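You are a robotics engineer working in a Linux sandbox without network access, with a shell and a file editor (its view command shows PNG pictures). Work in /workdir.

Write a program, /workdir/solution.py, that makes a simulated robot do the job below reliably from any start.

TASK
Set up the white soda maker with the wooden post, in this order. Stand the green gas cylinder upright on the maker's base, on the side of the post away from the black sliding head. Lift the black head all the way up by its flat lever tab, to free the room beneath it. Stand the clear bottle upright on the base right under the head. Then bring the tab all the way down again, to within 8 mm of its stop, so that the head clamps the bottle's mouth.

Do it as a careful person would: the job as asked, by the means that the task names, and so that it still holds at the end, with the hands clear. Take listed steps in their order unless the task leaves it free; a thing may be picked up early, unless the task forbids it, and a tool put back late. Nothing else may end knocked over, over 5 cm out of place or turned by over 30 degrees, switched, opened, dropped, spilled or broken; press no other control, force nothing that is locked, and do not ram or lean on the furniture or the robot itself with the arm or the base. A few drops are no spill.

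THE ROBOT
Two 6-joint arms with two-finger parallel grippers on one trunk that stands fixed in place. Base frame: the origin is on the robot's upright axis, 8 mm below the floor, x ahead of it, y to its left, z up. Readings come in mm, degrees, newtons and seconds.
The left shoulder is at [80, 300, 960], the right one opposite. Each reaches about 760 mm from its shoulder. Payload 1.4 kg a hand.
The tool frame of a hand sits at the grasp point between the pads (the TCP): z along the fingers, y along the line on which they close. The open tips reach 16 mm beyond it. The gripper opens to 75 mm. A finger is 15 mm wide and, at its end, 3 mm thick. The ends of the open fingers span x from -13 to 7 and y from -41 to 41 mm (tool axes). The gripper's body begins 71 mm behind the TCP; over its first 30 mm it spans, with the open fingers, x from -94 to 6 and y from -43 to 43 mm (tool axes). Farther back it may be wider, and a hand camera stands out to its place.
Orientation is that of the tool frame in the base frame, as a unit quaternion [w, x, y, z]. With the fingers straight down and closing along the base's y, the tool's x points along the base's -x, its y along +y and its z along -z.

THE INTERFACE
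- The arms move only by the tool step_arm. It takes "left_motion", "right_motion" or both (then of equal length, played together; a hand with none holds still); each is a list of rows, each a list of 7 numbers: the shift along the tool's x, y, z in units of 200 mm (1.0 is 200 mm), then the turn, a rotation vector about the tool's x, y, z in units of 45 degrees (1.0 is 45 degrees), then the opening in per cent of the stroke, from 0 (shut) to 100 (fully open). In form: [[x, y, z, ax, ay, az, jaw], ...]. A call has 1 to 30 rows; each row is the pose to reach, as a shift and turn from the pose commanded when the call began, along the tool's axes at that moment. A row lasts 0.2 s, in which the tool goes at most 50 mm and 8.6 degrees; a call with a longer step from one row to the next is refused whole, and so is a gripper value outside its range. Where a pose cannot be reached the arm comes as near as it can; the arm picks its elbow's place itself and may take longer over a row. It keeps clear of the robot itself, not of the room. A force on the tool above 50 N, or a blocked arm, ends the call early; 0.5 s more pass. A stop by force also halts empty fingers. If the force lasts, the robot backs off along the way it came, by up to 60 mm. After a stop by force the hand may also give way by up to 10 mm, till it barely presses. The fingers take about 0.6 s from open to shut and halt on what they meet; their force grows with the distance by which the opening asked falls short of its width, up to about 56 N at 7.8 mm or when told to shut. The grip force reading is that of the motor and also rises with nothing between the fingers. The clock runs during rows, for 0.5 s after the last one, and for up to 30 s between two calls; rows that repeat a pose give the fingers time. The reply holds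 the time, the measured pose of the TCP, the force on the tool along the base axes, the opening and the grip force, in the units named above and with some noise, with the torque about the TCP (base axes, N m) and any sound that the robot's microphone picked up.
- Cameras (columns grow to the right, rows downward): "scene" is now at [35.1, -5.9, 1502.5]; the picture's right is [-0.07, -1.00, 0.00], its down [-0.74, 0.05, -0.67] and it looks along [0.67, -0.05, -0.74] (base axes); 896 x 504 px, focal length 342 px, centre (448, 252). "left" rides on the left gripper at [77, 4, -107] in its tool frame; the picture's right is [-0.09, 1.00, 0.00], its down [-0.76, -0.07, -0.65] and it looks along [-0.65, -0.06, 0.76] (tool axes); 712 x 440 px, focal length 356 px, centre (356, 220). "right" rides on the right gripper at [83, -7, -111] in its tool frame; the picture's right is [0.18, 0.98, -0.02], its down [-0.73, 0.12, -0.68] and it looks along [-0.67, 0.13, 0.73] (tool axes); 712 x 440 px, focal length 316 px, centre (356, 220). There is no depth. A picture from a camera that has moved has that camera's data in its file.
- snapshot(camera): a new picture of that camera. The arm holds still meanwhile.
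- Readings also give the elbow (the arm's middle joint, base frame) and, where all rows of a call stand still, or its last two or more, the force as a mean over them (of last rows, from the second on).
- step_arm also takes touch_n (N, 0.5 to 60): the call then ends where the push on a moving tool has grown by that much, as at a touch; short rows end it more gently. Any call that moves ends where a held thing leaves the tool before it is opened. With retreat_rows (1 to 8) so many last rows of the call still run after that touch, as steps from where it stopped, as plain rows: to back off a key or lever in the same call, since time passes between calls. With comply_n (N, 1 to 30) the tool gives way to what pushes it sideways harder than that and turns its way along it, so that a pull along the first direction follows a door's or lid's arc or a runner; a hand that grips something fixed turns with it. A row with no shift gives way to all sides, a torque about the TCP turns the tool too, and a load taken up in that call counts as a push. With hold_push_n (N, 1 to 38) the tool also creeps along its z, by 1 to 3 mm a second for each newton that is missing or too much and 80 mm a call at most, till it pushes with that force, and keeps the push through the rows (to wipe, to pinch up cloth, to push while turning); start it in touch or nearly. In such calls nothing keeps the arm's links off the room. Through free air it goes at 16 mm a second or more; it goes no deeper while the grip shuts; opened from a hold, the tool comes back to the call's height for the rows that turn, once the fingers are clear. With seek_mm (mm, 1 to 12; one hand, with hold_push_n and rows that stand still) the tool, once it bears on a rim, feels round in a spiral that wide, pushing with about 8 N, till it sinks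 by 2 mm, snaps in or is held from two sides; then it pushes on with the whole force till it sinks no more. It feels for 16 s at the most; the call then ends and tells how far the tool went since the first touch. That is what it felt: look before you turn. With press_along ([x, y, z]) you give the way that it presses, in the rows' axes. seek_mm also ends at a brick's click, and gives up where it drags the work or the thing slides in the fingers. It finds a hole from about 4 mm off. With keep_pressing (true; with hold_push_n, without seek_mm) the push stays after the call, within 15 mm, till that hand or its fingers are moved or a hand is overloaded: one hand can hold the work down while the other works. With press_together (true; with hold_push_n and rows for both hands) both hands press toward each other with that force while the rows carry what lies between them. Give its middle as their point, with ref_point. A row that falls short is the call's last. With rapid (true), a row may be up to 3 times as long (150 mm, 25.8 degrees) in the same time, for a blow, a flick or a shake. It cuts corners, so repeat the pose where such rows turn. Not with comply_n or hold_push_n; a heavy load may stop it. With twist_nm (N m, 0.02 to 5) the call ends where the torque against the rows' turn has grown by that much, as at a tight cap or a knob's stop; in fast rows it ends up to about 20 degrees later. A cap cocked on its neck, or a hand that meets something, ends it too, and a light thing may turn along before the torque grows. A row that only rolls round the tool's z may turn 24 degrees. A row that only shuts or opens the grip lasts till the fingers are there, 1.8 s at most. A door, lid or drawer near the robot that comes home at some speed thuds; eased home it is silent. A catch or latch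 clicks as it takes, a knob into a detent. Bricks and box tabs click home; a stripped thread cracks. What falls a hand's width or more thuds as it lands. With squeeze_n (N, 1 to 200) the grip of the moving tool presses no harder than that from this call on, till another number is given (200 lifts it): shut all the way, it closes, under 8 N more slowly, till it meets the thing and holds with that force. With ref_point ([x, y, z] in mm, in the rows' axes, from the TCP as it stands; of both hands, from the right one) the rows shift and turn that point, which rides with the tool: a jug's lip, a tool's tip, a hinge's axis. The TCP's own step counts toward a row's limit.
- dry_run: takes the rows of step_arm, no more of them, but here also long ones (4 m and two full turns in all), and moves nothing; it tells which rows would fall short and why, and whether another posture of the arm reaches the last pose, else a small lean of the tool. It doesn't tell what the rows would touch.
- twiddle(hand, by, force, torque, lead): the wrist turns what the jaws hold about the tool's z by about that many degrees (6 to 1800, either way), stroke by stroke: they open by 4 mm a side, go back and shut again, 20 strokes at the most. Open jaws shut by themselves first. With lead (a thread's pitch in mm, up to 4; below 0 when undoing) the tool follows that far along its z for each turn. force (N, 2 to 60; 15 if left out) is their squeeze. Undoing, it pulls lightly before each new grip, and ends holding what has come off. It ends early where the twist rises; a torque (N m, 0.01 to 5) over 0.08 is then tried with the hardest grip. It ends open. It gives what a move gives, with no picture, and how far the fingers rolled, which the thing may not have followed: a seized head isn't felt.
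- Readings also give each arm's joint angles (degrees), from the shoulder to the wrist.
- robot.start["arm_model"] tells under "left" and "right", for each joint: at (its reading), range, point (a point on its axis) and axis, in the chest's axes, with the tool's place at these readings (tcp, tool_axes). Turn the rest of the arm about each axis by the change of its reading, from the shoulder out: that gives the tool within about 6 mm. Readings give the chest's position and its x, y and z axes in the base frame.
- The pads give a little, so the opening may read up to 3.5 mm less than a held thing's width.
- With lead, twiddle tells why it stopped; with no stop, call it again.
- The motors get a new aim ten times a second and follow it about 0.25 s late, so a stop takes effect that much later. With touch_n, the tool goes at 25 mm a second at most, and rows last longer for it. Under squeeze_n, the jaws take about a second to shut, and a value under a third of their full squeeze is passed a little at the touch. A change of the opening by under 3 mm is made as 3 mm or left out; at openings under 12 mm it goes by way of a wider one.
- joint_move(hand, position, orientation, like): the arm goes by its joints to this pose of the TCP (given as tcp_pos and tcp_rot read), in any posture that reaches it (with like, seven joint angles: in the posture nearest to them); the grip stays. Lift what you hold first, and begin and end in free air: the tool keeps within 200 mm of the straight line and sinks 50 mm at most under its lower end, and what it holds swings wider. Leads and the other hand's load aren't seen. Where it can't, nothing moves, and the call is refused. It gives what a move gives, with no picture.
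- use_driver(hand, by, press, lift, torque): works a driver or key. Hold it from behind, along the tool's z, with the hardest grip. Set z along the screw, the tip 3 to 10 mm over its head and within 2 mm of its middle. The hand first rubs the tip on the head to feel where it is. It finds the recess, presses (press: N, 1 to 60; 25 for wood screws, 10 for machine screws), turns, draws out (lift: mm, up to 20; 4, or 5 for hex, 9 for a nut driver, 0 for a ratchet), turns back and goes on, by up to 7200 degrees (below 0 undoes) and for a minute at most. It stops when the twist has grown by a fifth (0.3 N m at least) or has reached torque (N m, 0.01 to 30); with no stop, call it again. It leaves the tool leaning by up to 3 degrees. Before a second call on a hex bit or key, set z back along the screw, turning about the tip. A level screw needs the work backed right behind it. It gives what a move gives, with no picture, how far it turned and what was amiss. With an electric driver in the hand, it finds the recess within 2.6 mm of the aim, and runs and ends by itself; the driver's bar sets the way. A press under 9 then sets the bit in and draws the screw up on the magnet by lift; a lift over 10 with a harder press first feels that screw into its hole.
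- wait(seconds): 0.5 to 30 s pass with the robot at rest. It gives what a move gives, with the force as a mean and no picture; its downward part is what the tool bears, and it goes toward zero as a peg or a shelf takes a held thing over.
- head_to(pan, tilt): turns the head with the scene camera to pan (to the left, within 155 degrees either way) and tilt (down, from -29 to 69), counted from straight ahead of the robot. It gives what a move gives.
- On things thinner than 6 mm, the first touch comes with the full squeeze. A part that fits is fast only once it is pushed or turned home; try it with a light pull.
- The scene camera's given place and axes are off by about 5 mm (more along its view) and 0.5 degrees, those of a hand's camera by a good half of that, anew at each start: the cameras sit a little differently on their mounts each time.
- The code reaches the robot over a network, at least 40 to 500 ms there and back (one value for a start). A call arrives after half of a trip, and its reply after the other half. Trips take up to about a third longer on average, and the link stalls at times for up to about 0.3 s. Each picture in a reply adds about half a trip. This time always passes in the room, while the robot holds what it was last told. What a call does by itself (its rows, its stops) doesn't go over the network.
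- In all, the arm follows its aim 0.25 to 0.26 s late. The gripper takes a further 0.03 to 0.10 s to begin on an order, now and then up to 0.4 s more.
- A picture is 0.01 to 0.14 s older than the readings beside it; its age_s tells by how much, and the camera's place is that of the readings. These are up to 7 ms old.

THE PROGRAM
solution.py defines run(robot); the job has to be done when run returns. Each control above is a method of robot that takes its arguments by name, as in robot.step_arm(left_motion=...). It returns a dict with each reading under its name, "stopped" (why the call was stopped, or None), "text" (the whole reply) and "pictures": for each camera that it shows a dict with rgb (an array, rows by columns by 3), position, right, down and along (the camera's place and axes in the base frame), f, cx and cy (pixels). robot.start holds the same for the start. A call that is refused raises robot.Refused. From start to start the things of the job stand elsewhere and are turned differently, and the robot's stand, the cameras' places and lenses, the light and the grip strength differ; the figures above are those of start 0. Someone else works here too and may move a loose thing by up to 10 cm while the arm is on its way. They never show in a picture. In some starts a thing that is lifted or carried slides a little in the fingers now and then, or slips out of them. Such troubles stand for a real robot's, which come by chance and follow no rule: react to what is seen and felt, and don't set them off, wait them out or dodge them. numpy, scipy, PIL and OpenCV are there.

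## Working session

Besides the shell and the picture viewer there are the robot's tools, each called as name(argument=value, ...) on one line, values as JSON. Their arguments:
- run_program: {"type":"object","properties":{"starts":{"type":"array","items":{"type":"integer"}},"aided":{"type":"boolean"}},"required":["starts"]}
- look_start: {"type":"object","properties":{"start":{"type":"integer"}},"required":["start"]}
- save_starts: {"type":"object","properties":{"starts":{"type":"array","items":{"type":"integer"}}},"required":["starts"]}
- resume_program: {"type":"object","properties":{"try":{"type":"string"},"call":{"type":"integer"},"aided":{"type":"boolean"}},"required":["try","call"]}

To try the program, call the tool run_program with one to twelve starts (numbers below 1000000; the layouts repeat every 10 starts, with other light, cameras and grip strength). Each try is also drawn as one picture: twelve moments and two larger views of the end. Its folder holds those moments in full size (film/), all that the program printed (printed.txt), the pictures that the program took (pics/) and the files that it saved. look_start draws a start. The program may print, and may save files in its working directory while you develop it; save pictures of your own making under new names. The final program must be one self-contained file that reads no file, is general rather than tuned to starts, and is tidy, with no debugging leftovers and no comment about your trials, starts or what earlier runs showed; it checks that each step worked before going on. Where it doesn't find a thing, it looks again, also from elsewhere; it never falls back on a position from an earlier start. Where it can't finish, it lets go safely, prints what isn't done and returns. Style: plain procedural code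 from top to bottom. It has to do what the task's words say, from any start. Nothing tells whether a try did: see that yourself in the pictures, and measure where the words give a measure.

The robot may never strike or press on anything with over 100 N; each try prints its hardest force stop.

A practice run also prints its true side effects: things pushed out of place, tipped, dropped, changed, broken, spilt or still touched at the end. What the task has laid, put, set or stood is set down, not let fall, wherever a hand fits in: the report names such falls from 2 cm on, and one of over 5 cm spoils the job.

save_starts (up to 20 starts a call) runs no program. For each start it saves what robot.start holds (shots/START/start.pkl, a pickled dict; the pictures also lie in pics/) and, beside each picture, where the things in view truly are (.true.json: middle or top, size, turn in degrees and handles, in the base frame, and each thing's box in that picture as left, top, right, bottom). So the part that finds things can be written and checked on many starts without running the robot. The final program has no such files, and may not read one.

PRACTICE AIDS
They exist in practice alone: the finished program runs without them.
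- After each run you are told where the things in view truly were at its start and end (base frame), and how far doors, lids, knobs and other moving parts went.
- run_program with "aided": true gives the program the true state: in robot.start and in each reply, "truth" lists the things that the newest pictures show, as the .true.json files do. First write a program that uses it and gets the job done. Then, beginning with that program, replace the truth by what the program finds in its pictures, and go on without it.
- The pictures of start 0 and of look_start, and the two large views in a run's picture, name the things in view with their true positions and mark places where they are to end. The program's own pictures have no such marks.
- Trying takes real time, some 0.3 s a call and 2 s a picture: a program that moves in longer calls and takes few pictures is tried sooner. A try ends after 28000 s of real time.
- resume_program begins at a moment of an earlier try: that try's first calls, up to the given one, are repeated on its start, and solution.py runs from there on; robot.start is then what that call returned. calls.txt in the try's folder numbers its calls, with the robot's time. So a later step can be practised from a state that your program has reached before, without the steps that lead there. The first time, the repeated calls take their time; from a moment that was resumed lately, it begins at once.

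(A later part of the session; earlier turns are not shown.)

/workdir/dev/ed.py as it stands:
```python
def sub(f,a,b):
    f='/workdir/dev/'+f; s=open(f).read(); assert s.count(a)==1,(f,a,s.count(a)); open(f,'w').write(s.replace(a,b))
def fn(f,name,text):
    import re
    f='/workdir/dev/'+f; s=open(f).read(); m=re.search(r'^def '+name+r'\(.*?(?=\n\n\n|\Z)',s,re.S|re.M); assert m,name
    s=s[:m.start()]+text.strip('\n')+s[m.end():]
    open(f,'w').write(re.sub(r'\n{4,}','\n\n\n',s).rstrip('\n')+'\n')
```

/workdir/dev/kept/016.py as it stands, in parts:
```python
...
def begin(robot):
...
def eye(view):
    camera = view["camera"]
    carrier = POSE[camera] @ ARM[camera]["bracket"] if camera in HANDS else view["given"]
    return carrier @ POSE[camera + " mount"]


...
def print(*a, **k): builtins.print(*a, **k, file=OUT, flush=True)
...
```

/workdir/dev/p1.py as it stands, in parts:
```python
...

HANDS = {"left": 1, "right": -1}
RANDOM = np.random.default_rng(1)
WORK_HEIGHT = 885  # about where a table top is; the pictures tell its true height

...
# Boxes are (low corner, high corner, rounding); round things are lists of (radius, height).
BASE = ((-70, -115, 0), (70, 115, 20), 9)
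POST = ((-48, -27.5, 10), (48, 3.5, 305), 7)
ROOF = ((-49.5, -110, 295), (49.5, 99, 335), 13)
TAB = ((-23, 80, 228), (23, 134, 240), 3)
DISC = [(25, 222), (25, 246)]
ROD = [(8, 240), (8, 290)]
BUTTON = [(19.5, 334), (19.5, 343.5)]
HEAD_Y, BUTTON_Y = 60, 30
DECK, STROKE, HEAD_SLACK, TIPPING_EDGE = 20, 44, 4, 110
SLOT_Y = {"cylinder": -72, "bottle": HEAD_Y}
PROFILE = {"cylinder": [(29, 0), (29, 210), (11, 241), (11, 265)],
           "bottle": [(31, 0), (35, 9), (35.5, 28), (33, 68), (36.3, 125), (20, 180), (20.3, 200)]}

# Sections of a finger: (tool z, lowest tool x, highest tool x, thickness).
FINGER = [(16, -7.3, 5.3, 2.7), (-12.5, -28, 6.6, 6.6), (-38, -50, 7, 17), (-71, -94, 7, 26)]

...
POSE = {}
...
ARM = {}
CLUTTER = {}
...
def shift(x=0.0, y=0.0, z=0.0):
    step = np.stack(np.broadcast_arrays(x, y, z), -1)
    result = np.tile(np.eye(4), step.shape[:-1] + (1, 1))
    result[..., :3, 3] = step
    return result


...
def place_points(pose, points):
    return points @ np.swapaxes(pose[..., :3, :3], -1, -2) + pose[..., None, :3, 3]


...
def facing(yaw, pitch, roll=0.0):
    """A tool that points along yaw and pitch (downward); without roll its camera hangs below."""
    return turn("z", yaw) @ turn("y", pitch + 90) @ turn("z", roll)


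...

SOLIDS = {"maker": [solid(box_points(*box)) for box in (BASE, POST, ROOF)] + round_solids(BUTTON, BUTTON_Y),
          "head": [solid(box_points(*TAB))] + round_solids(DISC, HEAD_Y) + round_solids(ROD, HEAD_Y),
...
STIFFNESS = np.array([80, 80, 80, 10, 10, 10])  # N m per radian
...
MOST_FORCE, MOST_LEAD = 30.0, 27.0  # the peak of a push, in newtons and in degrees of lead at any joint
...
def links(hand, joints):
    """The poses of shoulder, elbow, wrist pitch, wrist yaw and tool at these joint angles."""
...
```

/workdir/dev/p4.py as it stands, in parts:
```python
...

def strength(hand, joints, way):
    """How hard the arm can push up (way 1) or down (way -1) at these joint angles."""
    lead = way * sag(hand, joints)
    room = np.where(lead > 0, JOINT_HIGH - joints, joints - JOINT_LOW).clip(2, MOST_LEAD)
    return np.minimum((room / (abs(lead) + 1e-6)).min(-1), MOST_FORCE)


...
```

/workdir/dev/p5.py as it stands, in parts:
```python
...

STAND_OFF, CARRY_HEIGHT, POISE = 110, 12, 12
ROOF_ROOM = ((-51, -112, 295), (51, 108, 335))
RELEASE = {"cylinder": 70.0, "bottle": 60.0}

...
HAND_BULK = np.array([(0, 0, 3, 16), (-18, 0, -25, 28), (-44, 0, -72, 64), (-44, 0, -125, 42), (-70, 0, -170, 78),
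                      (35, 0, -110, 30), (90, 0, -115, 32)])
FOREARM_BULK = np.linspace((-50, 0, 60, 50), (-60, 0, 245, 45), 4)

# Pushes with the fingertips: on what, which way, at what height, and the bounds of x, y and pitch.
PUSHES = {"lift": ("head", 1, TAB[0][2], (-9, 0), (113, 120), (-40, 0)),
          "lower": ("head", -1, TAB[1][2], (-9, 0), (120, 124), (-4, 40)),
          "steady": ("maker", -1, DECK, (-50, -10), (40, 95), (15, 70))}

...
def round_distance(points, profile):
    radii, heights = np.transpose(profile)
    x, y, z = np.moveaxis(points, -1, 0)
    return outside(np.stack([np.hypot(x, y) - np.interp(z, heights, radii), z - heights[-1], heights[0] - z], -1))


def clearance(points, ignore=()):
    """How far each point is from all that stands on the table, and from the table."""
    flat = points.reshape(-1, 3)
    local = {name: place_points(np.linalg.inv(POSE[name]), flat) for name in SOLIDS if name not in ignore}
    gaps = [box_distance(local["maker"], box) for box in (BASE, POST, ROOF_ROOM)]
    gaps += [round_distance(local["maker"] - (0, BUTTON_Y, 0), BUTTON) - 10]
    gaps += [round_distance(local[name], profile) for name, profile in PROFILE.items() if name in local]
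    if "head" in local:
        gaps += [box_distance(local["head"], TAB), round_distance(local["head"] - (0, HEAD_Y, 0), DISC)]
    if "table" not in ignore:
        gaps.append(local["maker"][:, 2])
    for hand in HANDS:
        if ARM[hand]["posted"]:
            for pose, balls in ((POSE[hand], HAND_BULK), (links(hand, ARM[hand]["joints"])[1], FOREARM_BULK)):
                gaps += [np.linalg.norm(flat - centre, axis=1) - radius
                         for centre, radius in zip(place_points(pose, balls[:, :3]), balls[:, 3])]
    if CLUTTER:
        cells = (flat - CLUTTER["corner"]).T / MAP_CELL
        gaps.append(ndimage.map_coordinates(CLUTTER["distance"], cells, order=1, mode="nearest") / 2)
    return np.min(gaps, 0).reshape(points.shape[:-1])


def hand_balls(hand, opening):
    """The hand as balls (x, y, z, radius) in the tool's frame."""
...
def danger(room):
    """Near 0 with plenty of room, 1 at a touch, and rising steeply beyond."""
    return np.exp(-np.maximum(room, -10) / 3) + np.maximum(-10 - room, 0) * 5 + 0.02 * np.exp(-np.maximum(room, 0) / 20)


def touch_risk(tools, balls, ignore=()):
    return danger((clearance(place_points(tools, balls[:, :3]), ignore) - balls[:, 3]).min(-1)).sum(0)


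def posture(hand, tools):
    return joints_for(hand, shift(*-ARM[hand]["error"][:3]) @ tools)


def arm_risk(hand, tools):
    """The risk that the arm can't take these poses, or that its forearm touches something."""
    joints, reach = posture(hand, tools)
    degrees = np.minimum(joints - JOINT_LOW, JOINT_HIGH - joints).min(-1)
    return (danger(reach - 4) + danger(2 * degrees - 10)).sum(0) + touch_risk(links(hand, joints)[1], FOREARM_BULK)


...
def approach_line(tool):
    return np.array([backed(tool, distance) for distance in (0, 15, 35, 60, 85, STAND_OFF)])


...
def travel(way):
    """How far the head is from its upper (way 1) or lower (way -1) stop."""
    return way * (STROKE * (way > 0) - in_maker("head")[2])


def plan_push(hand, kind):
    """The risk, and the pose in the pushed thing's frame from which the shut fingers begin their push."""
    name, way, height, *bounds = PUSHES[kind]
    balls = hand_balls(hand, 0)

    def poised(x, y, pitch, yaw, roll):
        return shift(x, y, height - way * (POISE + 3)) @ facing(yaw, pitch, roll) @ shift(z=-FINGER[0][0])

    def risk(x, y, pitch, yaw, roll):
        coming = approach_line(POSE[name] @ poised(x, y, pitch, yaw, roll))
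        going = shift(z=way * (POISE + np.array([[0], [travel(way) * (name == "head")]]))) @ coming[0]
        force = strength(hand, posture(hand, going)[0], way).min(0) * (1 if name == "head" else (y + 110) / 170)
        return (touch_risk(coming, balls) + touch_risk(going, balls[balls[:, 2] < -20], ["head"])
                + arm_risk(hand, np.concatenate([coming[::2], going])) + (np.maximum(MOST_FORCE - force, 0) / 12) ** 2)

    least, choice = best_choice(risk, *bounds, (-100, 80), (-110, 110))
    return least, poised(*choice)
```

```bash
cd /workdir/dev; export OMP_NUM_THREADS=1 OPENBLAS_NUM_THREADS=1; python3 - <<'P'
from ed import *
sub('p1.py','''BASE = ((-70, -115, 0), (70, 115, 20), 9)
POST = ((-48, -27.5, 10), (48, 3.5, 305), 7)
ROOF = ((-49.5, -110, 295), (49.5, 99, 335), 13)
TAB = ((-23, 80, 228), (23, 134, 240), 3)
DISC = [(25, 222), (25, 246)]
ROD = [(8, 240), (8, 290)]''','''BASE = ((-70, -115, 0), (70, 115, 20), 9.5)
POST = ((-45, -30, 10), (45, 5, 305), 8)
ROOF = ((-50, -110, 295), (50, 105, 335), 14.5)
TAB = ((-24.5, 80, 228.5), (24.5, 133.5, 239.5), 3)
DISC = [(25.5, 222.5), (25.5, 246)]
ROD = [(8, 240), (8, 290)]''')
sub('p1.py','''[(29, 0), (29, 210), (11, 241), (11, 265)],
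           "bottle": [(31, 0), (35, 9), (35.5, 28), (33, 68), (36.3, 125), (20, 180), (20.3, 200)]}''','''[(26.6, 0), (28.7, 4), (28.7, 210), (11.5, 240), (10.6, 265)],
           "bottle": [(32.9, 0), (36, 9), (36.5, 130), (20.9, 180), (20.9, 200)]}''')
sub('p5.py','ROOF_ROOM = ((-51, -112, 295), (51, 108, 335))\n','')
sub('p5.py','(BASE, POST, ROOF_ROOM)','(BASE, POST, ROOF)')
fn('p5.py','plan_push','''
def poised(kind, x, y, pitch, yaw, roll):
    """The pose in the pushed thing's frame from which the shut fingers begin a push."""
    _, way, height, _ = PUSHES[kind]
    return shift(x, y, height - way * (POISE + 3)) @ facing(yaw, pitch, roll) @ shift(z=-FINGER[0][0])


def judge_push(hand, kind, choice):
    """The risk of a push, the force that the arm has for it, and the room that the arm takes up on its way in."""
    name, way = PUSHES[kind][:2]
    balls = hand_balls(hand, 0)
    coming = approach_line(POSE[name] @ poised(kind, *choice))
    going = shift(z=way * (POISE + np.array([[0], [travel(way) * (name == "head")]]))) @ coming[0]
    risk = (touch_risk(coming, balls) + touch_risk(going, balls[balls[:, 2] < -20], ["head"])
            + arm_risk(hand, np.concatenate([coming[::2], going])))
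    return risk, strength(hand, posture(hand, going)[0], way).min(0), arm_bulk(hand, coming[::5])


def weakness(force):
    return (np.maximum(MOST_FORCE - force, 0) / 8) ** 2


def plan_lowering(hand):
    """The risk, and the pose from which the hand pushes the tab down."""
    def risk(*choice):
        total, force, _ = judge_push(hand, "lower", choice)
        return total + weakness(force + 3)

    least, choice = best_choice(risk, *PUSHES["lower"][3])
    return least, poised("lower", *choice)


def plan_lifting(hand, helper):
    """The risk, and the poses from which one hand pushes the tab up and the other the base down."""
    def risk(*choice):
        lift_risk, lift, lift_bulk = judge_push(hand, "lift", choice[:5])
        hold_risk, hold, hold_bulk = judge_push(helper, "steady", choice[5:])
        gaps = np.linalg.norm(lift_bulk[0, :, None] - hold_bulk[..., None, :], axis=-1) - BULK_RADII - BULK_RADII[:, None]
        force = np.minimum(lift, TIPPING_FORCE + hold * leverage(choice[6], choice[1]))
        return lift_risk + hold_risk + danger(gaps.min((0, 2, 3))) + weakness(force)

    least, choice = best_choice(risk, *PUSHES["lift"][3], *PUSHES["steady"][3])
    return least, poised("lift", *choice[:5]), poised("steady", *choice[5:])
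''')
sub('p5.py','''# Pushes with the fingertips: on what, which way, at what height, and the bounds of x, y and pitch.
PUSHES = {"lift": ("head", 1, TAB[0][2], (-9, 0), (113, 120), (-40, 0)),
          "lower": ("head", -1, TAB[1][2], (-9, 0), (120, 124), (-4, 40)),
          "steady": ("maker", -1, DECK, (-50, -10), (40, 95), (15, 70))}''','''# Pushes with the fingertips: on what, which way, at what height, and the bounds of x, y, pitch, yaw and roll.
PUSHES = {"lift": ("head", 1, TAB[0][2], [(-10, 0), (105, 120), (-40, 0), (-100, 80), (-110, 110)]),
          "lower": ("head", -1, TAB[1][2], [(-10, 0), (118, 124), (-4, 40), (-100, 80), (-110, 110)]),
          "steady": ("maker", -1, DECK, [(-52, -10), (30, 95), (15, 70), (-100, 80), (-110, 110)])}''')
sub('p5.py','''FOREARM_BULK = np.linspace((-50, 0, 60, 50), (-60, 0, 245, 45), 4)
''','''FOREARM_BULK = np.linspace((-50, 0, 60, 50), (-60, 0, 245, 45), 4)
BULK_RADII = np.r_[HAND_BULK[:, 3], FOREARM_BULK[:, 3]]
''')
sub('p5.py','''            for pose, balls in ((POSE[hand], HAND_BULK), (links(hand, ARM[hand]["joints"])[1], FOREARM_BULK)):
                gaps += [np.linalg.norm(flat - centre, axis=1) - radius
                         for centre, radius in zip(place_points(pose, balls[:, :3]), balls[:, 3])]
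''','''            gaps += list(np.linalg.norm(flat - arm_bulk(hand, POSE[hand])[:, None], axis=2) - BULK_RADII[:, None])
''')
sub('p5.py','''def arm_risk(hand, tools):''','''def arm_bulk(hand, tools):
    """The middles of the balls round hand and forearm."""
    elbows = links(hand, posture(hand, tools)[0])[1]
    return np.concatenate([place_points(tools, HAND_BULK[:, :3]), place_points(elbows, FOREARM_BULK[:, :3])], -2)


def arm_risk(hand, tools):''')
sub('p5.py','''def weakness(force):''','''def leverage(hold_y, lift_y):
    """How many newtons under the tab are balanced by one newton on the base."""
    return (hold_y + TIPPING_EDGE) / (lift_y + TIPPING_EDGE)


def weakness(force):''')
sub('p1.py','DECK, STROKE, HEAD_SLACK, TIPPING_EDGE = 20, 44, 4, 110','DECK, STROKE, HEAD_SLACK = 20, 44, 4\nTIPPING_EDGE, TIPPING_FORCE = 110, 11.0  # a lift of more newtons than this tips the maker over its far edge')
P
cat > t5.py <<'P'
import pickle,glob,json,time,sys,types
exec(''.join(open(f'/workdir/dev/p{i}.py').read() for i in range(1,7)))
from scipy.optimize import differential_evolution
np.set_printoptions(suppress=True,linewidth=200,precision=1)
_bc=best_choice; LAST=[]
def de(risk,*b,**k):
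    r=differential_evolution(lambda c:risk(*c),b,vectorized=True,updating='deferred',polish=False,rng=RANDOM,**k); return r.fun,r.x
METH={'own':_bc,'de':lambda *a:de(*a,strategy='rand1bin',popsize=8,maxiter=120,recombination=.7,mutation=(.3,.8)),'de2':lambda *a:de(*a,strategy='randtobest1bin',popsize=15,maxiter=64,recombination=.6,mutation=(.4,.9))}
def best_choice(*a):
    r=METH[M](*a); LAST[:]=r; return r
for n in range(10+int(sys.argv[1]),20,2):
    s=pickle.load(open(f'/workdir/shots/{n}/start.pkl','rb'))
    robot=types.SimpleNamespace(start=s); POSE.clear(); begin(robot)
    a,b,c=pickle.load(open(f'/tmp/st{n}.pkl','rb')); POSE.update(a); [ARM[h].update(b[h]) for h in b]; CLUTTER.update(c)
    POSE['cylinder']=POSE['maker']@shift(0,-72,20)
    for h,g in (('left','right'),('right','left')):
      if h=='right' and n not in (14,15,16,17): continue
      for M in sys.argv[2:]:
        t=time.time(); plan_lifting(h,g); r,c=LAST; A=judge_push(h,'lift',c[:5,None]); B=judge_push(g,'steady',c[5:,None])
        gap=(np.linalg.norm(A[2][0,:,None]-B[2][...,None,:],axis=-1)-BULK_RADII-BULK_RADII[:,None]).min()
        print(n,h[0],M,'%.2f'%r,c.round().astype(int).tolist(),'r %.2f %.2f F %.0f %.0f gap %.0f t%.0f'%(A[0][0],B[0][0],A[1][0],11+B[1][0]*leverage(c[6],c[1]),gap,time.time()-t),flush=True)
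P
cd ..; (python3 dev/t5.py 0 own de de2 > /tmp/o0 2>&1 &  python3 dev/t5.py 1 own de de2 >/tmp/o1 2>&1; wait); cat /tmp/o0 /tmp/o1 | sort -s -k1,1
```

```text
10 l own 0.59 [0, 118, 0, -71, -103, -52, 68, 35, -24, 67] r 0.42 0.17 F 30 32 gap 73 t10
10 l de 0.73 [-4, 119, -1, -73, -97, -48, 67, 22, 12, -80] r 0.47 0.19 F 30 28 gap 78 t10
10 l de2 0.75 [0, 120, -10, -91, 33, -52, 58, 38, 12, -90] r 0.64 0.10 F 30 30 gap 92 t10
11 l own 0.43 [-4, 106, -7, -98, 102, -50, 54, 33, -7, 65] r 0.27 0.14 F 29 29 gap 88 t11
11 l de 0.48 [-1, 120, -19, -82, 0, -52, 73, 33, 13, -80] r 0.36 0.12 F 30 30 gap 68 t10
11 l de2 0.46 [0, 120, -19, -82, 0, -51, 73, 34, 7, 87] r 0.36 0.11 F 30 30 gap 107 t10
12 l own 0.60 [-2, 109, -4, 19, -84, -52, 75, 27, 13, 88] r 0.29 0.13 F 27 29 gap 9 t10
12 l de 0.44 [-5, 118, -4, -8, 81, -49, 59, 28, 23, 87] r 0.20 0.14 F 28 28 gap 11 t10
12 l de2 0.82 [-8, 119, -1, -58, -57, -47, 47, 48, 28, -83] r 0.51 0.11 F 26 31 gap 34 t10
13 l own 1.55 [0, 116, -10, 20, -92, -42, 42, 21, 6, 71] r 0.12 0.24 F 21 25 gap 12 t10
13 l de 1.98 [-10, 117, -18, -5, 31, -50, 31, 22, 2, 77] r 0.47 0.20 F 21 24 gap 12 t10
13 l de2 1.84 [-10, 119, -18, 8, -5, -50, 41, 24, 4, 78] r 0.55 0.20 F 22 25 gap 10 t10
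14 l own 1.35 [-10, 120, -29, -4, -6, -50, 34, 26, 10, 71] r 0.38 0.13 F 23 25 gap 16 t10
14 l de 1.34 [-10, 120, -29, -6, 1, -48, 31, 27, 10, 69] r 0.35 0.13 F 23 25 gap 20 t10
14 l de2 1.31 [-10, 120, -28, -5, 0, -51, 34, 27, 11, 70] r 0.35 0.13 F 23 25 gap 20 t7
14 r own 1.89 [-6, 119, 0, -8, -56, -44, 81, 22, -3, -90] r 0.98 0.34 F 28 29 gap 2 t10
14 r de 2.30 [-10, 110, -1, 6, -40, -51, 86, 22, -6, -91] r 0.92 0.30 F 22 30 gap 8 t10
14 r de2 2.18 [-10, 115, -1, 4, -38, -50, 76, 22, -11, -89] r 0.92 0.25 F 22 28 gap 7 t10
15 l own 1.31 [-1, 112, -15, 18, -97, -52, 31, 20, 42, -70] r 0.13 0.28 F 23 24 gap 6 t10
15 l de 1.41 [-9, 119, -25, -13, 46, -50, 35, 25, 16, 69] r 0.24 0.14 F 22 25 gap 13 t10
15 l de2 0.71 [-10, 116, -27, 4, 35, -52, 48, 22, 28, 73] r 0.32 0.17 F 27 27 gap 9 t10
15 r own 1.37 [-5, 106, 0, -14, 87, -52, 95, 27, -20, -96] r 0.17 0.19 F 22 32 gap 10 t10
15 r de 1.45 [-10, 107, -11, 4, -32, -44, 91, 23, -26, -89] r 0.54 0.20 F 23 31 gap 12 t10
15 r de2 1.22 [-10, 107, -9, -2, -34, -45, 93, 22, -28, -90] r 0.59 0.22 F 26 31 gap 6 t10
16 l own 1.30 [-9, 112, -5, -76, 95, -21, 75, 33, 32, -73] r 0.47 0.21 F 24 31 gap 30 t11
16 l de 1.10 [-10, 119, -3, -75, 93, -51, 46, 41, 23, -89] r 0.34 0.10 F 23 29 gap 54 t10
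16 l de2 1.15 [-10, 120, -24, -55, -18, -50, 35, 43, 21, -85] r 0.59 0.10 F 25 28 gap 32 t10
16 r own 10.27 [-10, 105, 0, 24, -41, -21, 66, 15, 16, -74] r 1.12 7.43 F 20 32 gap 10 t10
16 r de 3.63 [-9, 117, 0, 22, -46, -47, 33, 18, 5, -81] r 0.84 1.06 F 20 26 gap 6 t10
16 r de2 3.13 [-10, 111, 0, 14, -48, -50, 35, 18, 6, -83] r 0.81 0.84 F 21 26 gap 5 t10
17 l own 0.76 [-8, 116, -7, -97, 110, -23, 94, 42, 12, 7] r 0.28 0.46 F 30 38 gap 12 t10
17 l de 0.61 [-2, 118, -23, -72, -36, -52, 62, 42, -2, 1] r 0.34 0.26 F 30 34 gap 34 t10
17 l de2 0.62 [0, 114, -8, -93, 108, -44, 59, 38, -2, -5] r 0.23 0.32 F 28 34 gap 31 t10
17 r own 10.95 [-10, 113, -14, 21, -8, -41, 94, 32, -70, -32] r 2.78 6.39 F 19 39 gap 16 t10
17 r de 8.30 [-10, 110, -19, 16, 9, -46, 94, 30, -75, -37] r 1.15 3.70 F 20 39 gap -2 t10
17 r de2 5.08 [-9, 108, -19, 11, -10, -51, 95, 29, -77, -42] r 0.69 2.69 F 20 39 gap 12 t10
18 l own 0.50 [0, 118, -6, -68, 91, -50, 54, 28, 41, -74] r 0.16 0.21 F 27 27 gap 67 t10
18 l de 0.40 [-6, 118, -3, -62, -89, -50, 56, 34, 47, -75] r 0.15 0.20 F 30 28 gap 97 t10
18 l de2 0.38 [-6, 117, -4, -63, -87, -52, 53, 36, 48, -74] r 0.15 0.19 F 30 28 gap 94 t10
19 l own 1.49 [-2, 120, -13, 6, 75, -52, 39, 23, 36, 78] r 0.26 0.51 F 24 25 gap 8 t10
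19 l de 1.36 [-4, 115, -3, 5, 87, -49, 33, 21, 29, 81] r 0.21 0.38 F 23 24 gap 14 t10
19 l de2 0.99 [-8, 120, -1, 9, 91, -52, 33, 23, 29, 87] r 0.17 0.24 F 24 24 gap 10 t10
```

```bash
cd /workdir; for r in 015_start10 016_start6 016_start7 016_start8; do echo $r; grep thrust runs/$r/dbg.txt | sed 's/\[ */[/' | awk '{gsub(/[\[\]]/," "); printf "%s%s:%s ", $3,$4,$7} END {print ""}'; done; grep -l hold_push dev/*.py dev/kept/*; for i in 5 6 7; do echo "--- e$i"; head -c 1500 dev/e$i.py; done; cat dev/fric.py | head -30
```

```text
015_start10
l6:226.2 l9:226.6 l12:226.2 l15:226.5 l18:226.6 l21:231. l6:248.9 l9:248.5 l12:249.1 l15:249.6 l18:254.5 l21:262.4 l-6:287.7 l-9:287.3 l-12:287.2 l-15:287.1 l-18:286.8 l-21:271.8 l-21:258.2 l-21:244.5 l-21:243.8 l-21:243.6 
016_start6
l6:226.3 l9:226.5 l12:227.5 l15:227.8 l18:227.4 l21:235.7 l21:244. l21:254.2 l21:261.3 l24:270.2 l24:269.8 l24:270.2 r-6:290.2 r-9:289.7 r-12:289.8 r-15:289.6 r-18:276. r-18:257.3 r-18:247.1 r-18:246.8 r-18:246.9 
016_start7
l6:224.8 l9:225.6 l12:225.5 l15:225.8 l18:225.9 l21:236.1 l21:251.3 l21:257.8 l24:272.4 l24:275.6 l27:275.2 l27:277. l27:276. r-6:290.6 r-9:289.6 r-12:289.7 r-15:289.6 r-18:275.4 r-18:260.5 r-18:248.5 r-18:247.5 r-18:247.7 
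016_start8
l6:223. l9:222.6 l12:222.5 l15:223.5 l18:224.7 l21:227.9 l24:235.6 l24:241.7 l24:253.3 l24:261.4 l24:267.1 l24:266.8 l24:266.7 l-6:288.4 l-9:288.4 l-12:287.8 l-15:287.6 l-18:283.4 l-21:261. l-21:244.5 l-21:244.1 l-21:244.4 
dev/e6.py
dev/kept/011.py
--- e5

def run(robot):
    begin(robot)
    for hand in HANDS:
        move(robot, hand, [shift(-127, 0, 35) @ POSE[hand]])
        park(robot, hand)
    survey(robot)
    bring_out(robot,'right'); ARM['right']['opening']=0.
    T=shift(-42,70,DECK)@facing(8,32,90)@shift(z=-16)
    move(robot,'right',way_to('right',POSE['maker']@shift(-20,0,40)@T)); observe(robot,'right')
    move(robot,'right',[POSE['maker']@T],50)
    ARM['right']['parked']=True; bring_out(robot,'left'); ARM['left']['opening']=TAB_GAP
    reach(robot,'left','head',shift(-6,124,TAB_Z)@facing(-70,0,-90))
    p0=POSE['right'][:3,3]
    for f in (4,8,12,15):
        move(robot,'right',[],load=-f); print('press',f,POSE['right'][:3,3]-p0,robot.last['right_wrist_force'],joints_for('right',ARM['right']['command'])[0]-ARM['right']['joints'])
    h='left'; G=POSE[h]; print('q',ARM[h]['joints'],'sag',sag(h,ARM[h]['joints'])*10); r0=ARM[h]['reading'][:3,3]; up=0; f=0; gain=0
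    for k in range(22):
        f+=1.5*(gain<3)
        move(robot,h,[shift(z=12+up)@G],load=f); look(robot,'scene'); t=TRUTH['soda maker sealing head']; gain=44-t['now']-up; up=44-t['now']
        print('lift',f,ARM[h]['reading'][:3,3]-r0,robot.last['left_wrist_force'],(joints_for(h,ARM[h]['command'])[0]-ARM[h]['joints'])[1:4],'up %.1f'%up,t['centre'])
        if up>41 or t['centre'][2]-up>TRUTH['gas cylinder']['foot_top_z'][0]+234+6: break
    unload(robot,h); unload(robot,'right')
--- e6

def run(robot):
    begin(robot)
    for hand in HANDS:
        move(robot, hand, [shift(-127, 0, 35) @ POSE[hand]])
        park(robot, hand)
    survey(robot)
    h='right'; arm=ARM[h]
    bring_out(robot,h); arm['opening']=0.
    T=shift(-42,70,DECK)@facing(8,32,90)@shift(z=-16)
    move(robot,h,way_to(h,POSE['maker']@shift(-20,0,40)@T)); observe(robot,h)
    move(robot,h,[POSE['maker']@T],50)
    g=arm['goal']; q=joints_for(h,g)[0]; print('sag',sag(h,q)*10); r0=arm['reading']
    def show(tag,r):
        take_reply(r); print(tag,r['time_s'],difference(r0,arm['reading']),r[h+'_wrist_force'],r['stopped'],[l for l in r['text'].split('\n')[21:] if 'chest' not in l and 'head pan' not in l])
    for F,keep in ((12,False),(20,False),(27,False),(22,True)):
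        cmds=[links(h,q-f*sag(h,q))[-1] for f in list(np.linspace(0,F,13)[1:])+[F]*10]
        rows=[(difference(np.eye(4),relative(arm['command'],p))/np.repeat((200,45),3)).tolist()+[0] for p in cmds]
        r=robot.step_arm(right_motion=rows,hold_push_n=F,press_along=(-arm['command'][2,:3]).tolist(),**({'keep_pressing':True} if keep else {})); show('push %d'%F,r)
        show('wait',robot.wait(seconds=1))
        if keep:
            show('left',robot.step_arm(left_motion=[[0,0,.02*k,0,0,0,100] for k in range(1,9)]))
        show('still',robot.step_arm(right_motion=[[0]*7]))
        swing(robot,h,shift(z=10)@g); show('swing',robot.last)
        move(robot,h,[POSE['maker']@T],50)
--- e7

def run(robot):
    begin(robot)
    for hand in HANDS:
        move(robot, hand, [shift(-127, 0, 35) @ POSE[hand]])
        park(robot, hand)
    survey(robot)
    h='right'; bring_out(robot,h); ARM[h]['opening']=0.
    reach(robot,h,'maker',plan_push(h,'steady')[1])
    move(robot,h,[shift(z=-POISE)@aim(h)],40); move(robot,h,[],load=-10)
    ARM[h]['parked']=True; h='left'; bring_out(robot,h); ARM[h]['opening']=0.
    global strength; s0=strength; strength=lambda *a: 27-3*abs(s0(*a)-14)
    reach(robot,h,'head',plan_push(h,'lift')[1])
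    move(robot,h,[shift(z=POISE+15)@aim(h)],40,3)
    print('sag',[sag(k,ARM[k]['joints'])*10 for k in HANDS]); R={k:ARM[k]['reading'] for k in HANDS}
    for F in (10,14,18,21,24,27,30):
        thrust(robot,{'left':F,'right':-max(12,F-4)}); look(robot,'scene'); t=TRUTH['soda maker sealing head']
        print(F,[difference(R[k],ARM[k]['reading']) for k in HANDS],t['now'],t['centre'],robot.last['text'].split('\n')[21:])
        if t['now']<1: break
    unload(robot,h); unload(robot,'right')
import pickle,sys,glob
exec(open('dev/p1.py').read())
np.set_printoptions(suppress=True,linewidth=200,precision=2)
def pose(r,h): return make_pose(Rotation.from_quat(np.roll(r[h+'_tcp_rot'],-1)).as_matrix(),r[h+'_tcp_pos'])
D=[]
for f in sys.argv[1:]:
    L=pickle.load(open(f,'rb')); C={h:pose(L[0][2],h) for h in HANDS}; Q={h:joints_for(h,C[h])[0] for h in HANDS}
    for n,(name,kw,r) in enumerate(L):
        if isinstance(r,str): continue
        if name=='joint_move': h=kw['hand']; C[h]=make_pose(Rotation.from_quat(np.roll(kw['orientation'],-1)).as_matrix(),kw['position']); Q[h]=joints_for(h,pose(r,h))[0]
        if name=='step_arm':
            h='left' if 'left_motion' in kw else 'right'
            P=[C[h]]+[C[h]@nudged(np.eye(4),np.array(row[:6])*np.repeat((200,45),3)) for row in kw[h+'_motion']]; C[h]=P[-1]
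            qc=joints_for(h,np.array(P))[0]; qm=joints_for(h,pose(r,h))[0]
            D.append((f,n,h,len(P)-1,qc[-1]-qc[-2],qc[-1]-qc[0],qm-Q[h],qc[-1]-qm,r[h+'_grip_width'],sag(h,qm))); Q[h]=qm
for f in sys.argv[1:]:
  for h in HANDS:
    for lab,lo,hi in (('free',62,80),('cyl',52,59),('bot',35,45)):
        S=[d for d in D if d[0]==f and d[2]==h and lo<d[8]<hi and d[3]>2]
        if not S: continue
        out=[]
        for j in range(6):
            a=[d[7][j] for d in S if d[4][j]>.1 and d[6][j]>.5]; b=[d[7][j] for d in S if d[4][j]<-.1 and d[6][j]<-.5]
            out.append('%+.2f/%+.2f'%(np.median(a) if a else np.nan,np.median(b) if b else np.nan))
        print(f[5:-8],h[0],lab,*out)
if len(sys.argv)==2:
  for d in D:
    if 50<d[1]<78 or 146<d[1]<172: print(d[1],d[3],'dc',d[5][1:4],'dq',d[6][1:4],'lag',d[7][1:4],'N',(d[7]/d[9])[1:4].round(1))
```

```bash
cd /workdir/dev; export OMP_NUM_THREADS=1 OPENBLAS_NUM_THREADS=1; mkdir -p v2; cp p?.py t5.py v2/; python3 - <<'P'
from ed import *
import re
s=open('p5.py').read()
s=s[:s.index('def poised(')]+'''def judge_tab_grasp(hand, way, y, yaw, depth, side, share):
    """The risk of this hold on the tab, the arm's force there, the grasp, and the tool z at which that force acts.

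    Jaws that overlap the tab bear a moment as well, which relieves the weak wrist.
    """
    grasp = shift(0, y, TAB_HEIGHT) @ facing(yaw, 0, np.copysign(90, side)) @ shift(z=depth - FINGERTIP)
    overlap = depth + 1 / np.maximum(np.cos(np.radians(yaw)) / TAB[1][0], np.sin(np.radians(yaw)) / (y - TAB[1][1]))
    acts = FINGERTIP - share * overlap
    coming = approach_line(POSE["head"] @ grasp)
    tools = np.concatenate([coming, shift(z=way * travel(way)) @ coming[:3]])
    from_disc = round_distance(place_points(grasp, hand_balls(hand, 0)[:, :3]) - (0, HEAD_Y, 0), DISC).min(-1)
    risk = (touch_risk(tools, hand_balls(hand, TAB_OPENING), ["head"]) + arm_risk(hand, tools[[0, 5, 6]])
            + danger(from_disc) + danger(overlap - 10) + (share / 5) ** 2)
    return risk, strength(hand, posture(hand, tools[::6])[0], way, acts).min(0), grasp, acts


def judge_base_press(hand, x, y, pitch, yaw, roll):
    """The risk of pressing on the base with shut fingers, the arm's force there, and the pose just above it."""
    above = shift(x, y, DECK + 3 + POISE) @ facing(yaw, pitch, roll) @ shift(z=-FINGERTIP)
    tools = approach_line(POSE["maker"] @ above)
    pressing, balls = shift(z=-POISE) @ tools[:1], hand_balls(hand, 0)
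    risk = touch_risk(tools, balls) + touch_risk(pressing, balls[balls[:, 2] < -20]) + arm_risk(hand, tools[::5])
    return risk, strength(hand, posture(hand, pressing[0])[0], -1, FINGERTIP), above


def leverage(hold_y, lift_y):
    """How many newtons that lift the tab are balanced by one newton on the base."""
    return (hold_y + TIPPING_EDGE) / (lift_y + TIPPING_EDGE)


def weakness(force):
    return (np.maximum(MOST_FORCE - force, 0) / 8) ** 2


def plan_lowering(hand):
    """The risk, the grasp on the tab, and the tool z at which the force acts."""
    def risk(*choice):
        total, force = judge_tab_grasp(hand, -1, *choice)[:2]
        return total + weakness(force + 3)

    least, choice = best_choice(risk, *TAB_CHOICES)
    _, _, (grasp,), (acts,) = judge_tab_grasp(hand, -1, *choice[:, None])
    return least, grasp, acts


def plan_lifting(hand):
    """As for lowering, and also the pose from which the other hand presses on the base."""
    helper = OTHER[hand]

    def judge(*choice):
        lift_risk, lift, grasp, acts = judge_tab_grasp(hand, 1, *choice[:5])
        hold_risk, hold, above = judge_base_press(helper, *choice[5:])
        lifting = arm_bulk(hand, approach_line(POSE["head"] @ grasp)[[0, 3, 5]])
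        holding = arm_bulk(helper, POSE["maker"] @ shift(z=-POISE) @ above)
        gaps = np.linalg.norm(lifting[..., None, :] - holding[:, None], axis=-1) - BULK_RADII - BULK_RADII[:, None]
        balanced = TIPPING_FORCE + hold * leverage(choice[6], (grasp @ shift(z=acts))[:, 1, 3])
        risk = lift_risk + hold_risk + danger(gaps.min((0, 2, 3))) + weakness(np.minimum(lift, balanced))
        return risk, grasp, acts, above

    choice = best_choice(lambda *choice: judge(*choice)[0], *TAB_CHOICES, *BASE_CHOICES)[1]
    return [column[0] for column in judge(*choice[:, None])]
'''
s=re.sub(r'# Pushes with the fingertips.*?\n\n\n','''# The ranges in which the holds on tab and base are chosen.
TAB_CHOICES = [(112, 123), (-100, 30), (-6, 24), (-1, 1), (0.5, 1.8)]
BASE_CHOICES = [(-52, -10), (30, 95), (15, 70), (-100, 80), (-110, 110)]


''',s,count=1,flags=re.S)
s=s.replace('STAND_OFF, CARRY_HEIGHT, POISE = 110, 12, 12','STAND_OFF, CARRY_HEIGHT, POISE, TAB_OPENING = 110, 12, 12, 28.0')
open('p5.py','w').write(s)
sub('p1.py','HANDS = {"left": 1, "right": -1}\n','HANDS = {"left": 1, "right": -1}\nOTHER = {"left": "right", "right": "left"}\n')
sub('p1.py','DECK, STROKE, HEAD_SLACK = 20, 44, 4','DECK, TAB_HEIGHT, STROKE, HEAD_SLACK = 20, 234, 44, 4')
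sub('p1.py','FINGER = [(16, ','FINGERTIP = 16\nFINGER = [(FINGERTIP, ')
fn('p1.py','sag','''
def sag(hand, joints, acts=0.0):
    """How many degrees each joint must be led ahead to bear one newton that acts at this tool z."""
    tools = links(hand, joints[..., None, :] + 0.1 * np.eye(7, 6))[-1]
    heights = tools[..., 2, 3] + np.expand_dims(acts, -1) * tools[..., 2, 2]
    levers = (heights[..., :6] - heights[..., 6:]) / np.radians(0.1) / 1000
    return np.degrees(levers / STIFFNESS)
''')
sub('p4.py','def strength(hand, joints, way):','def strength(hand, joints, way, acts):')
sub('p4.py','lead = way * sag(hand, joints)','lead = way * sag(hand, joints, acts)')
s=open('t5.py').read()
s=s[:s.index("        t=time.time(); plan")]+'''        t=time.time(); _,G,acts,ab=plan_lifting(h); r,c=LAST; A=judge_tab_grasp(h,1,*c[:5,None]); B=judge_base_press(g,*c[5:,None])
        print(n,h[0],M,'%.2f'%r,c.round().astype(int).tolist(),'acts %.0f r %.2f %.2f F %.0f %.0f t%.0f'%(acts,A[0][0],B[0][0],A[1][0],11+B[1][0]*leverage(c[6],(G@shift(z=acts))[1,3]),time.time()-t),flush=True)
    POSE['head']=POSE['maker']@shift(0,0,44); POSE['bottle']=POSE['maker']@shift(0,60,20); M='own'; print(n,'down',end=' ')
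    for h in HANDS:
        plan_lowering(h); r,c=LAST; print('%.2f'%r,c.round(1).tolist(),'F%.0f'%judge_tab_grasp(h,-1,*c[:,None])[1][0],end=' ')
    print()
'''
open('t5.py','w').write(s)
P
cd ..; (python3 dev/t5.py 0 own de2 > /tmp/o0 2>&1 &  python3 dev/t5.py 1 own de2 >/tmp/o1 2>&1; wait); cat /tmp/o0 /tmp/o1 | sort -s -k1,1
```

```text
10 l own 0.43 [120, -67, 3, 0, 1, -52, 64, 42, 9, 88] acts 6 r 0.34 0.09 F 29 29 t10
10 l de2 0.43 [121, -67, 4, 0, 1, -52, 73, 40, 20, -91] acts 6 r 0.33 0.09 F 29 29 t9
10 down 0.19 [117.0, -62.6, 0.2, -0.6, 0.6] F27 2.49 [123.0, 9.6, -6.0, -0.7, 1.8] F23 
11 l own 0.77 [115, -95, 1, 0, 1, -37, 60, 32, 8, 86] acts 4 r 0.48 0.12 F 27 27 t10
11 l de2 0.71 [112, -94, -2, 0, 1, -51, 60, 38, 9, -89] acts -6 r 0.49 0.09 F 27 27 t9
11 down 0.19 [113.8, -66.8, -2.7, -0.3, 0.5] F27 3.07 [123.0, 9.7, -6.0, -0.7, 1.5] F21 
12 l own 0.75 [123, -7, 21, -1, 2, -46, 82, 27, 32, -93] acts -64 r 0.29 0.14 F 26 27 t10
12 l de2 1.05 [113, -74, -1, 1, 2, -52, 57, 46, 19, -92] acts -21 r 0.39 0.08 F 24 28 t7
12 down 0.17 [112.6, -58.9, -5.5, -0.6, 0.5] F27 0.28 [123.0, -0.4, -2.7, -0.8, 1.0] F26 
13 l own 0.63 [123, -1, 24, 0, 2, -50, 95, 24, 12, 89] acts -71 r 0.31 0.13 F 27 28 t10
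13 l de2 0.60 [123, 0, 24, 0, 2, -49, 74, 28, 9, 85] acts -71 r 0.29 0.12 F 27 27 t10
13 down 0.14 [116.0, -41.8, -5.6, -1.0, 0.5] F27 233.81 [112.0, 14.7, -6.0, 0.2, 1.6] F20 
14 l own 1.74 [118, -33, -5, 1, 2, -45, 36, 27, 3, 89] acts -27 r 0.62 0.11 F 22 23 t10
14 l de2 1.72 [117, -33, -6, 1, 2, -51, 45, 38, 9, 85] acts -26 r 0.59 0.09 F 22 25 t7
14 r own 3.47 [121, -35, 4, 0, 1, -52, 30, 16, -22, 72] acts -16 r 1.42 1.18 F 28 23 t10
14 r de2 5.34 [123, -19, -6, 1, 2, -51, 76, 17, -17, -90] acts -17 r 2.42 1.59 F 23 25 t10
14 down 0.66 [123.0, -23.2, -1.1, -0.2, 1.8] F22 0.15 [123.0, -6.9, -1.1, -0.9, 0.5] F28 
15 l own 0.74 [123, -4, 24, -1, 2, -52, 55, 24, 20, -88] acts -64 r 0.31 0.11 F 25 26 t10
15 l de2 0.63 [123, -2, 24, -1, 2, -52, 64, 31, 13, 90] acts -71 r 0.32 0.10 F 26 27 t10
15 r own 3.13 [122, 10, 18, 0, 1, -33, 71, 20, -28, -92] acts -16 r 1.69 0.50 F 25 27 t10
15 r de2 1.66 [122, 8, 6, -1, 1, -50, 92, 21, -32, -89] acts -25 r 1.07 0.37 F 27 29 t10
15 down 0.34 [123.0, -23.1, 9.6, -1.0, 1.8] F25 0.36 [123.0, 1.9, -6.0, -0.4, 0.8] F27 
16 l own 1.16 [116, -36, -1, -1, 2, -49, 31, 43, 38, -56] acts -30 r 0.50 0.15 F 24 26 t10
16 l de2 1.00 [114, -39, -5, 0, 2, -51, 44, 39, 28, -88] acts -31 r 0.50 0.09 F 25 25 t10
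16 r own 19.15 [113, 1, -6, 0, 1, -40, 35, 16, 6, -80] acts -3 r 15.53 1.32 F 20 25 t10
16 r de2 12.65 [118, -5, -6, 0, 2, -52, 33, 16, 3, -87] acts -17 r 9.37 1.42 F 21 24 t10
16 down 0.39 [123.0, -6.3, 20.0, -0.6, 1.8] F25 0.14 [123.0, -9.2, -0.8, -0.5, 0.5] F30 
17 l own 0.77 [115, -63, -1, 0, 1, -46, 79, 47, 6, 8] acts -10 r 0.38 0.29 F 28 34 t10
17 l de2 0.67 [114, -63, -4, 0, 2, -52, 56, 41, -5, 1] acts -16 r 0.42 0.21 F 29 30 t10
17 r own 19.36 [114, -7, 2, 0, 1, -46, 94, 27, -77, -45] acts -9 r 14.17 3.34 F 20 38 t10
17 r de2 17.68 [123, 2, -4, 0, 2, -10, 94, 25, -87, 45] acts -19 r 11.87 4.30 F 21 36 t10
17 down 0.25 [112.0, -62.3, -5.4, -0.3, 0.7] F26 0.14 [123.0, -11.8, -2.3, -0.3, 0.5] F27 
18 l own 0.50 [120, -58, 3, 0, 1, -52, 63, 32, 52, -63] acts 7 r 0.20 0.20 F 30 27 t10
18 l de2 0.47 [114, -58, -3, -1, 1, -52, 67, 33, 52, -68] acts 6 r 0.20 0.20 F 30 28 t10
18 down 0.13 [116.1, -39.8, -6.0, -0.3, 0.5] F27 153.87 [112.0, 14.7, -6.0, 0.1, 1.8] F21 
19 l own 1.39 [116, -43, 1, 1, 2, -52, 55, 27, 45, -93] acts -32 r 0.45 0.17 F 23 24 t10
19 l de2 1.33 [114, -44, -3, 1, 2, -50, 42, 27, 22, 88] acts -30 r 0.43 0.13 F 23 23 t10
19 down 0.13 [117.8, -36.8, -4.9, -1.0, 0.5] F27 544.79 [112.0, 14.7, -6.0, 1.0, 1.7] F21 
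```

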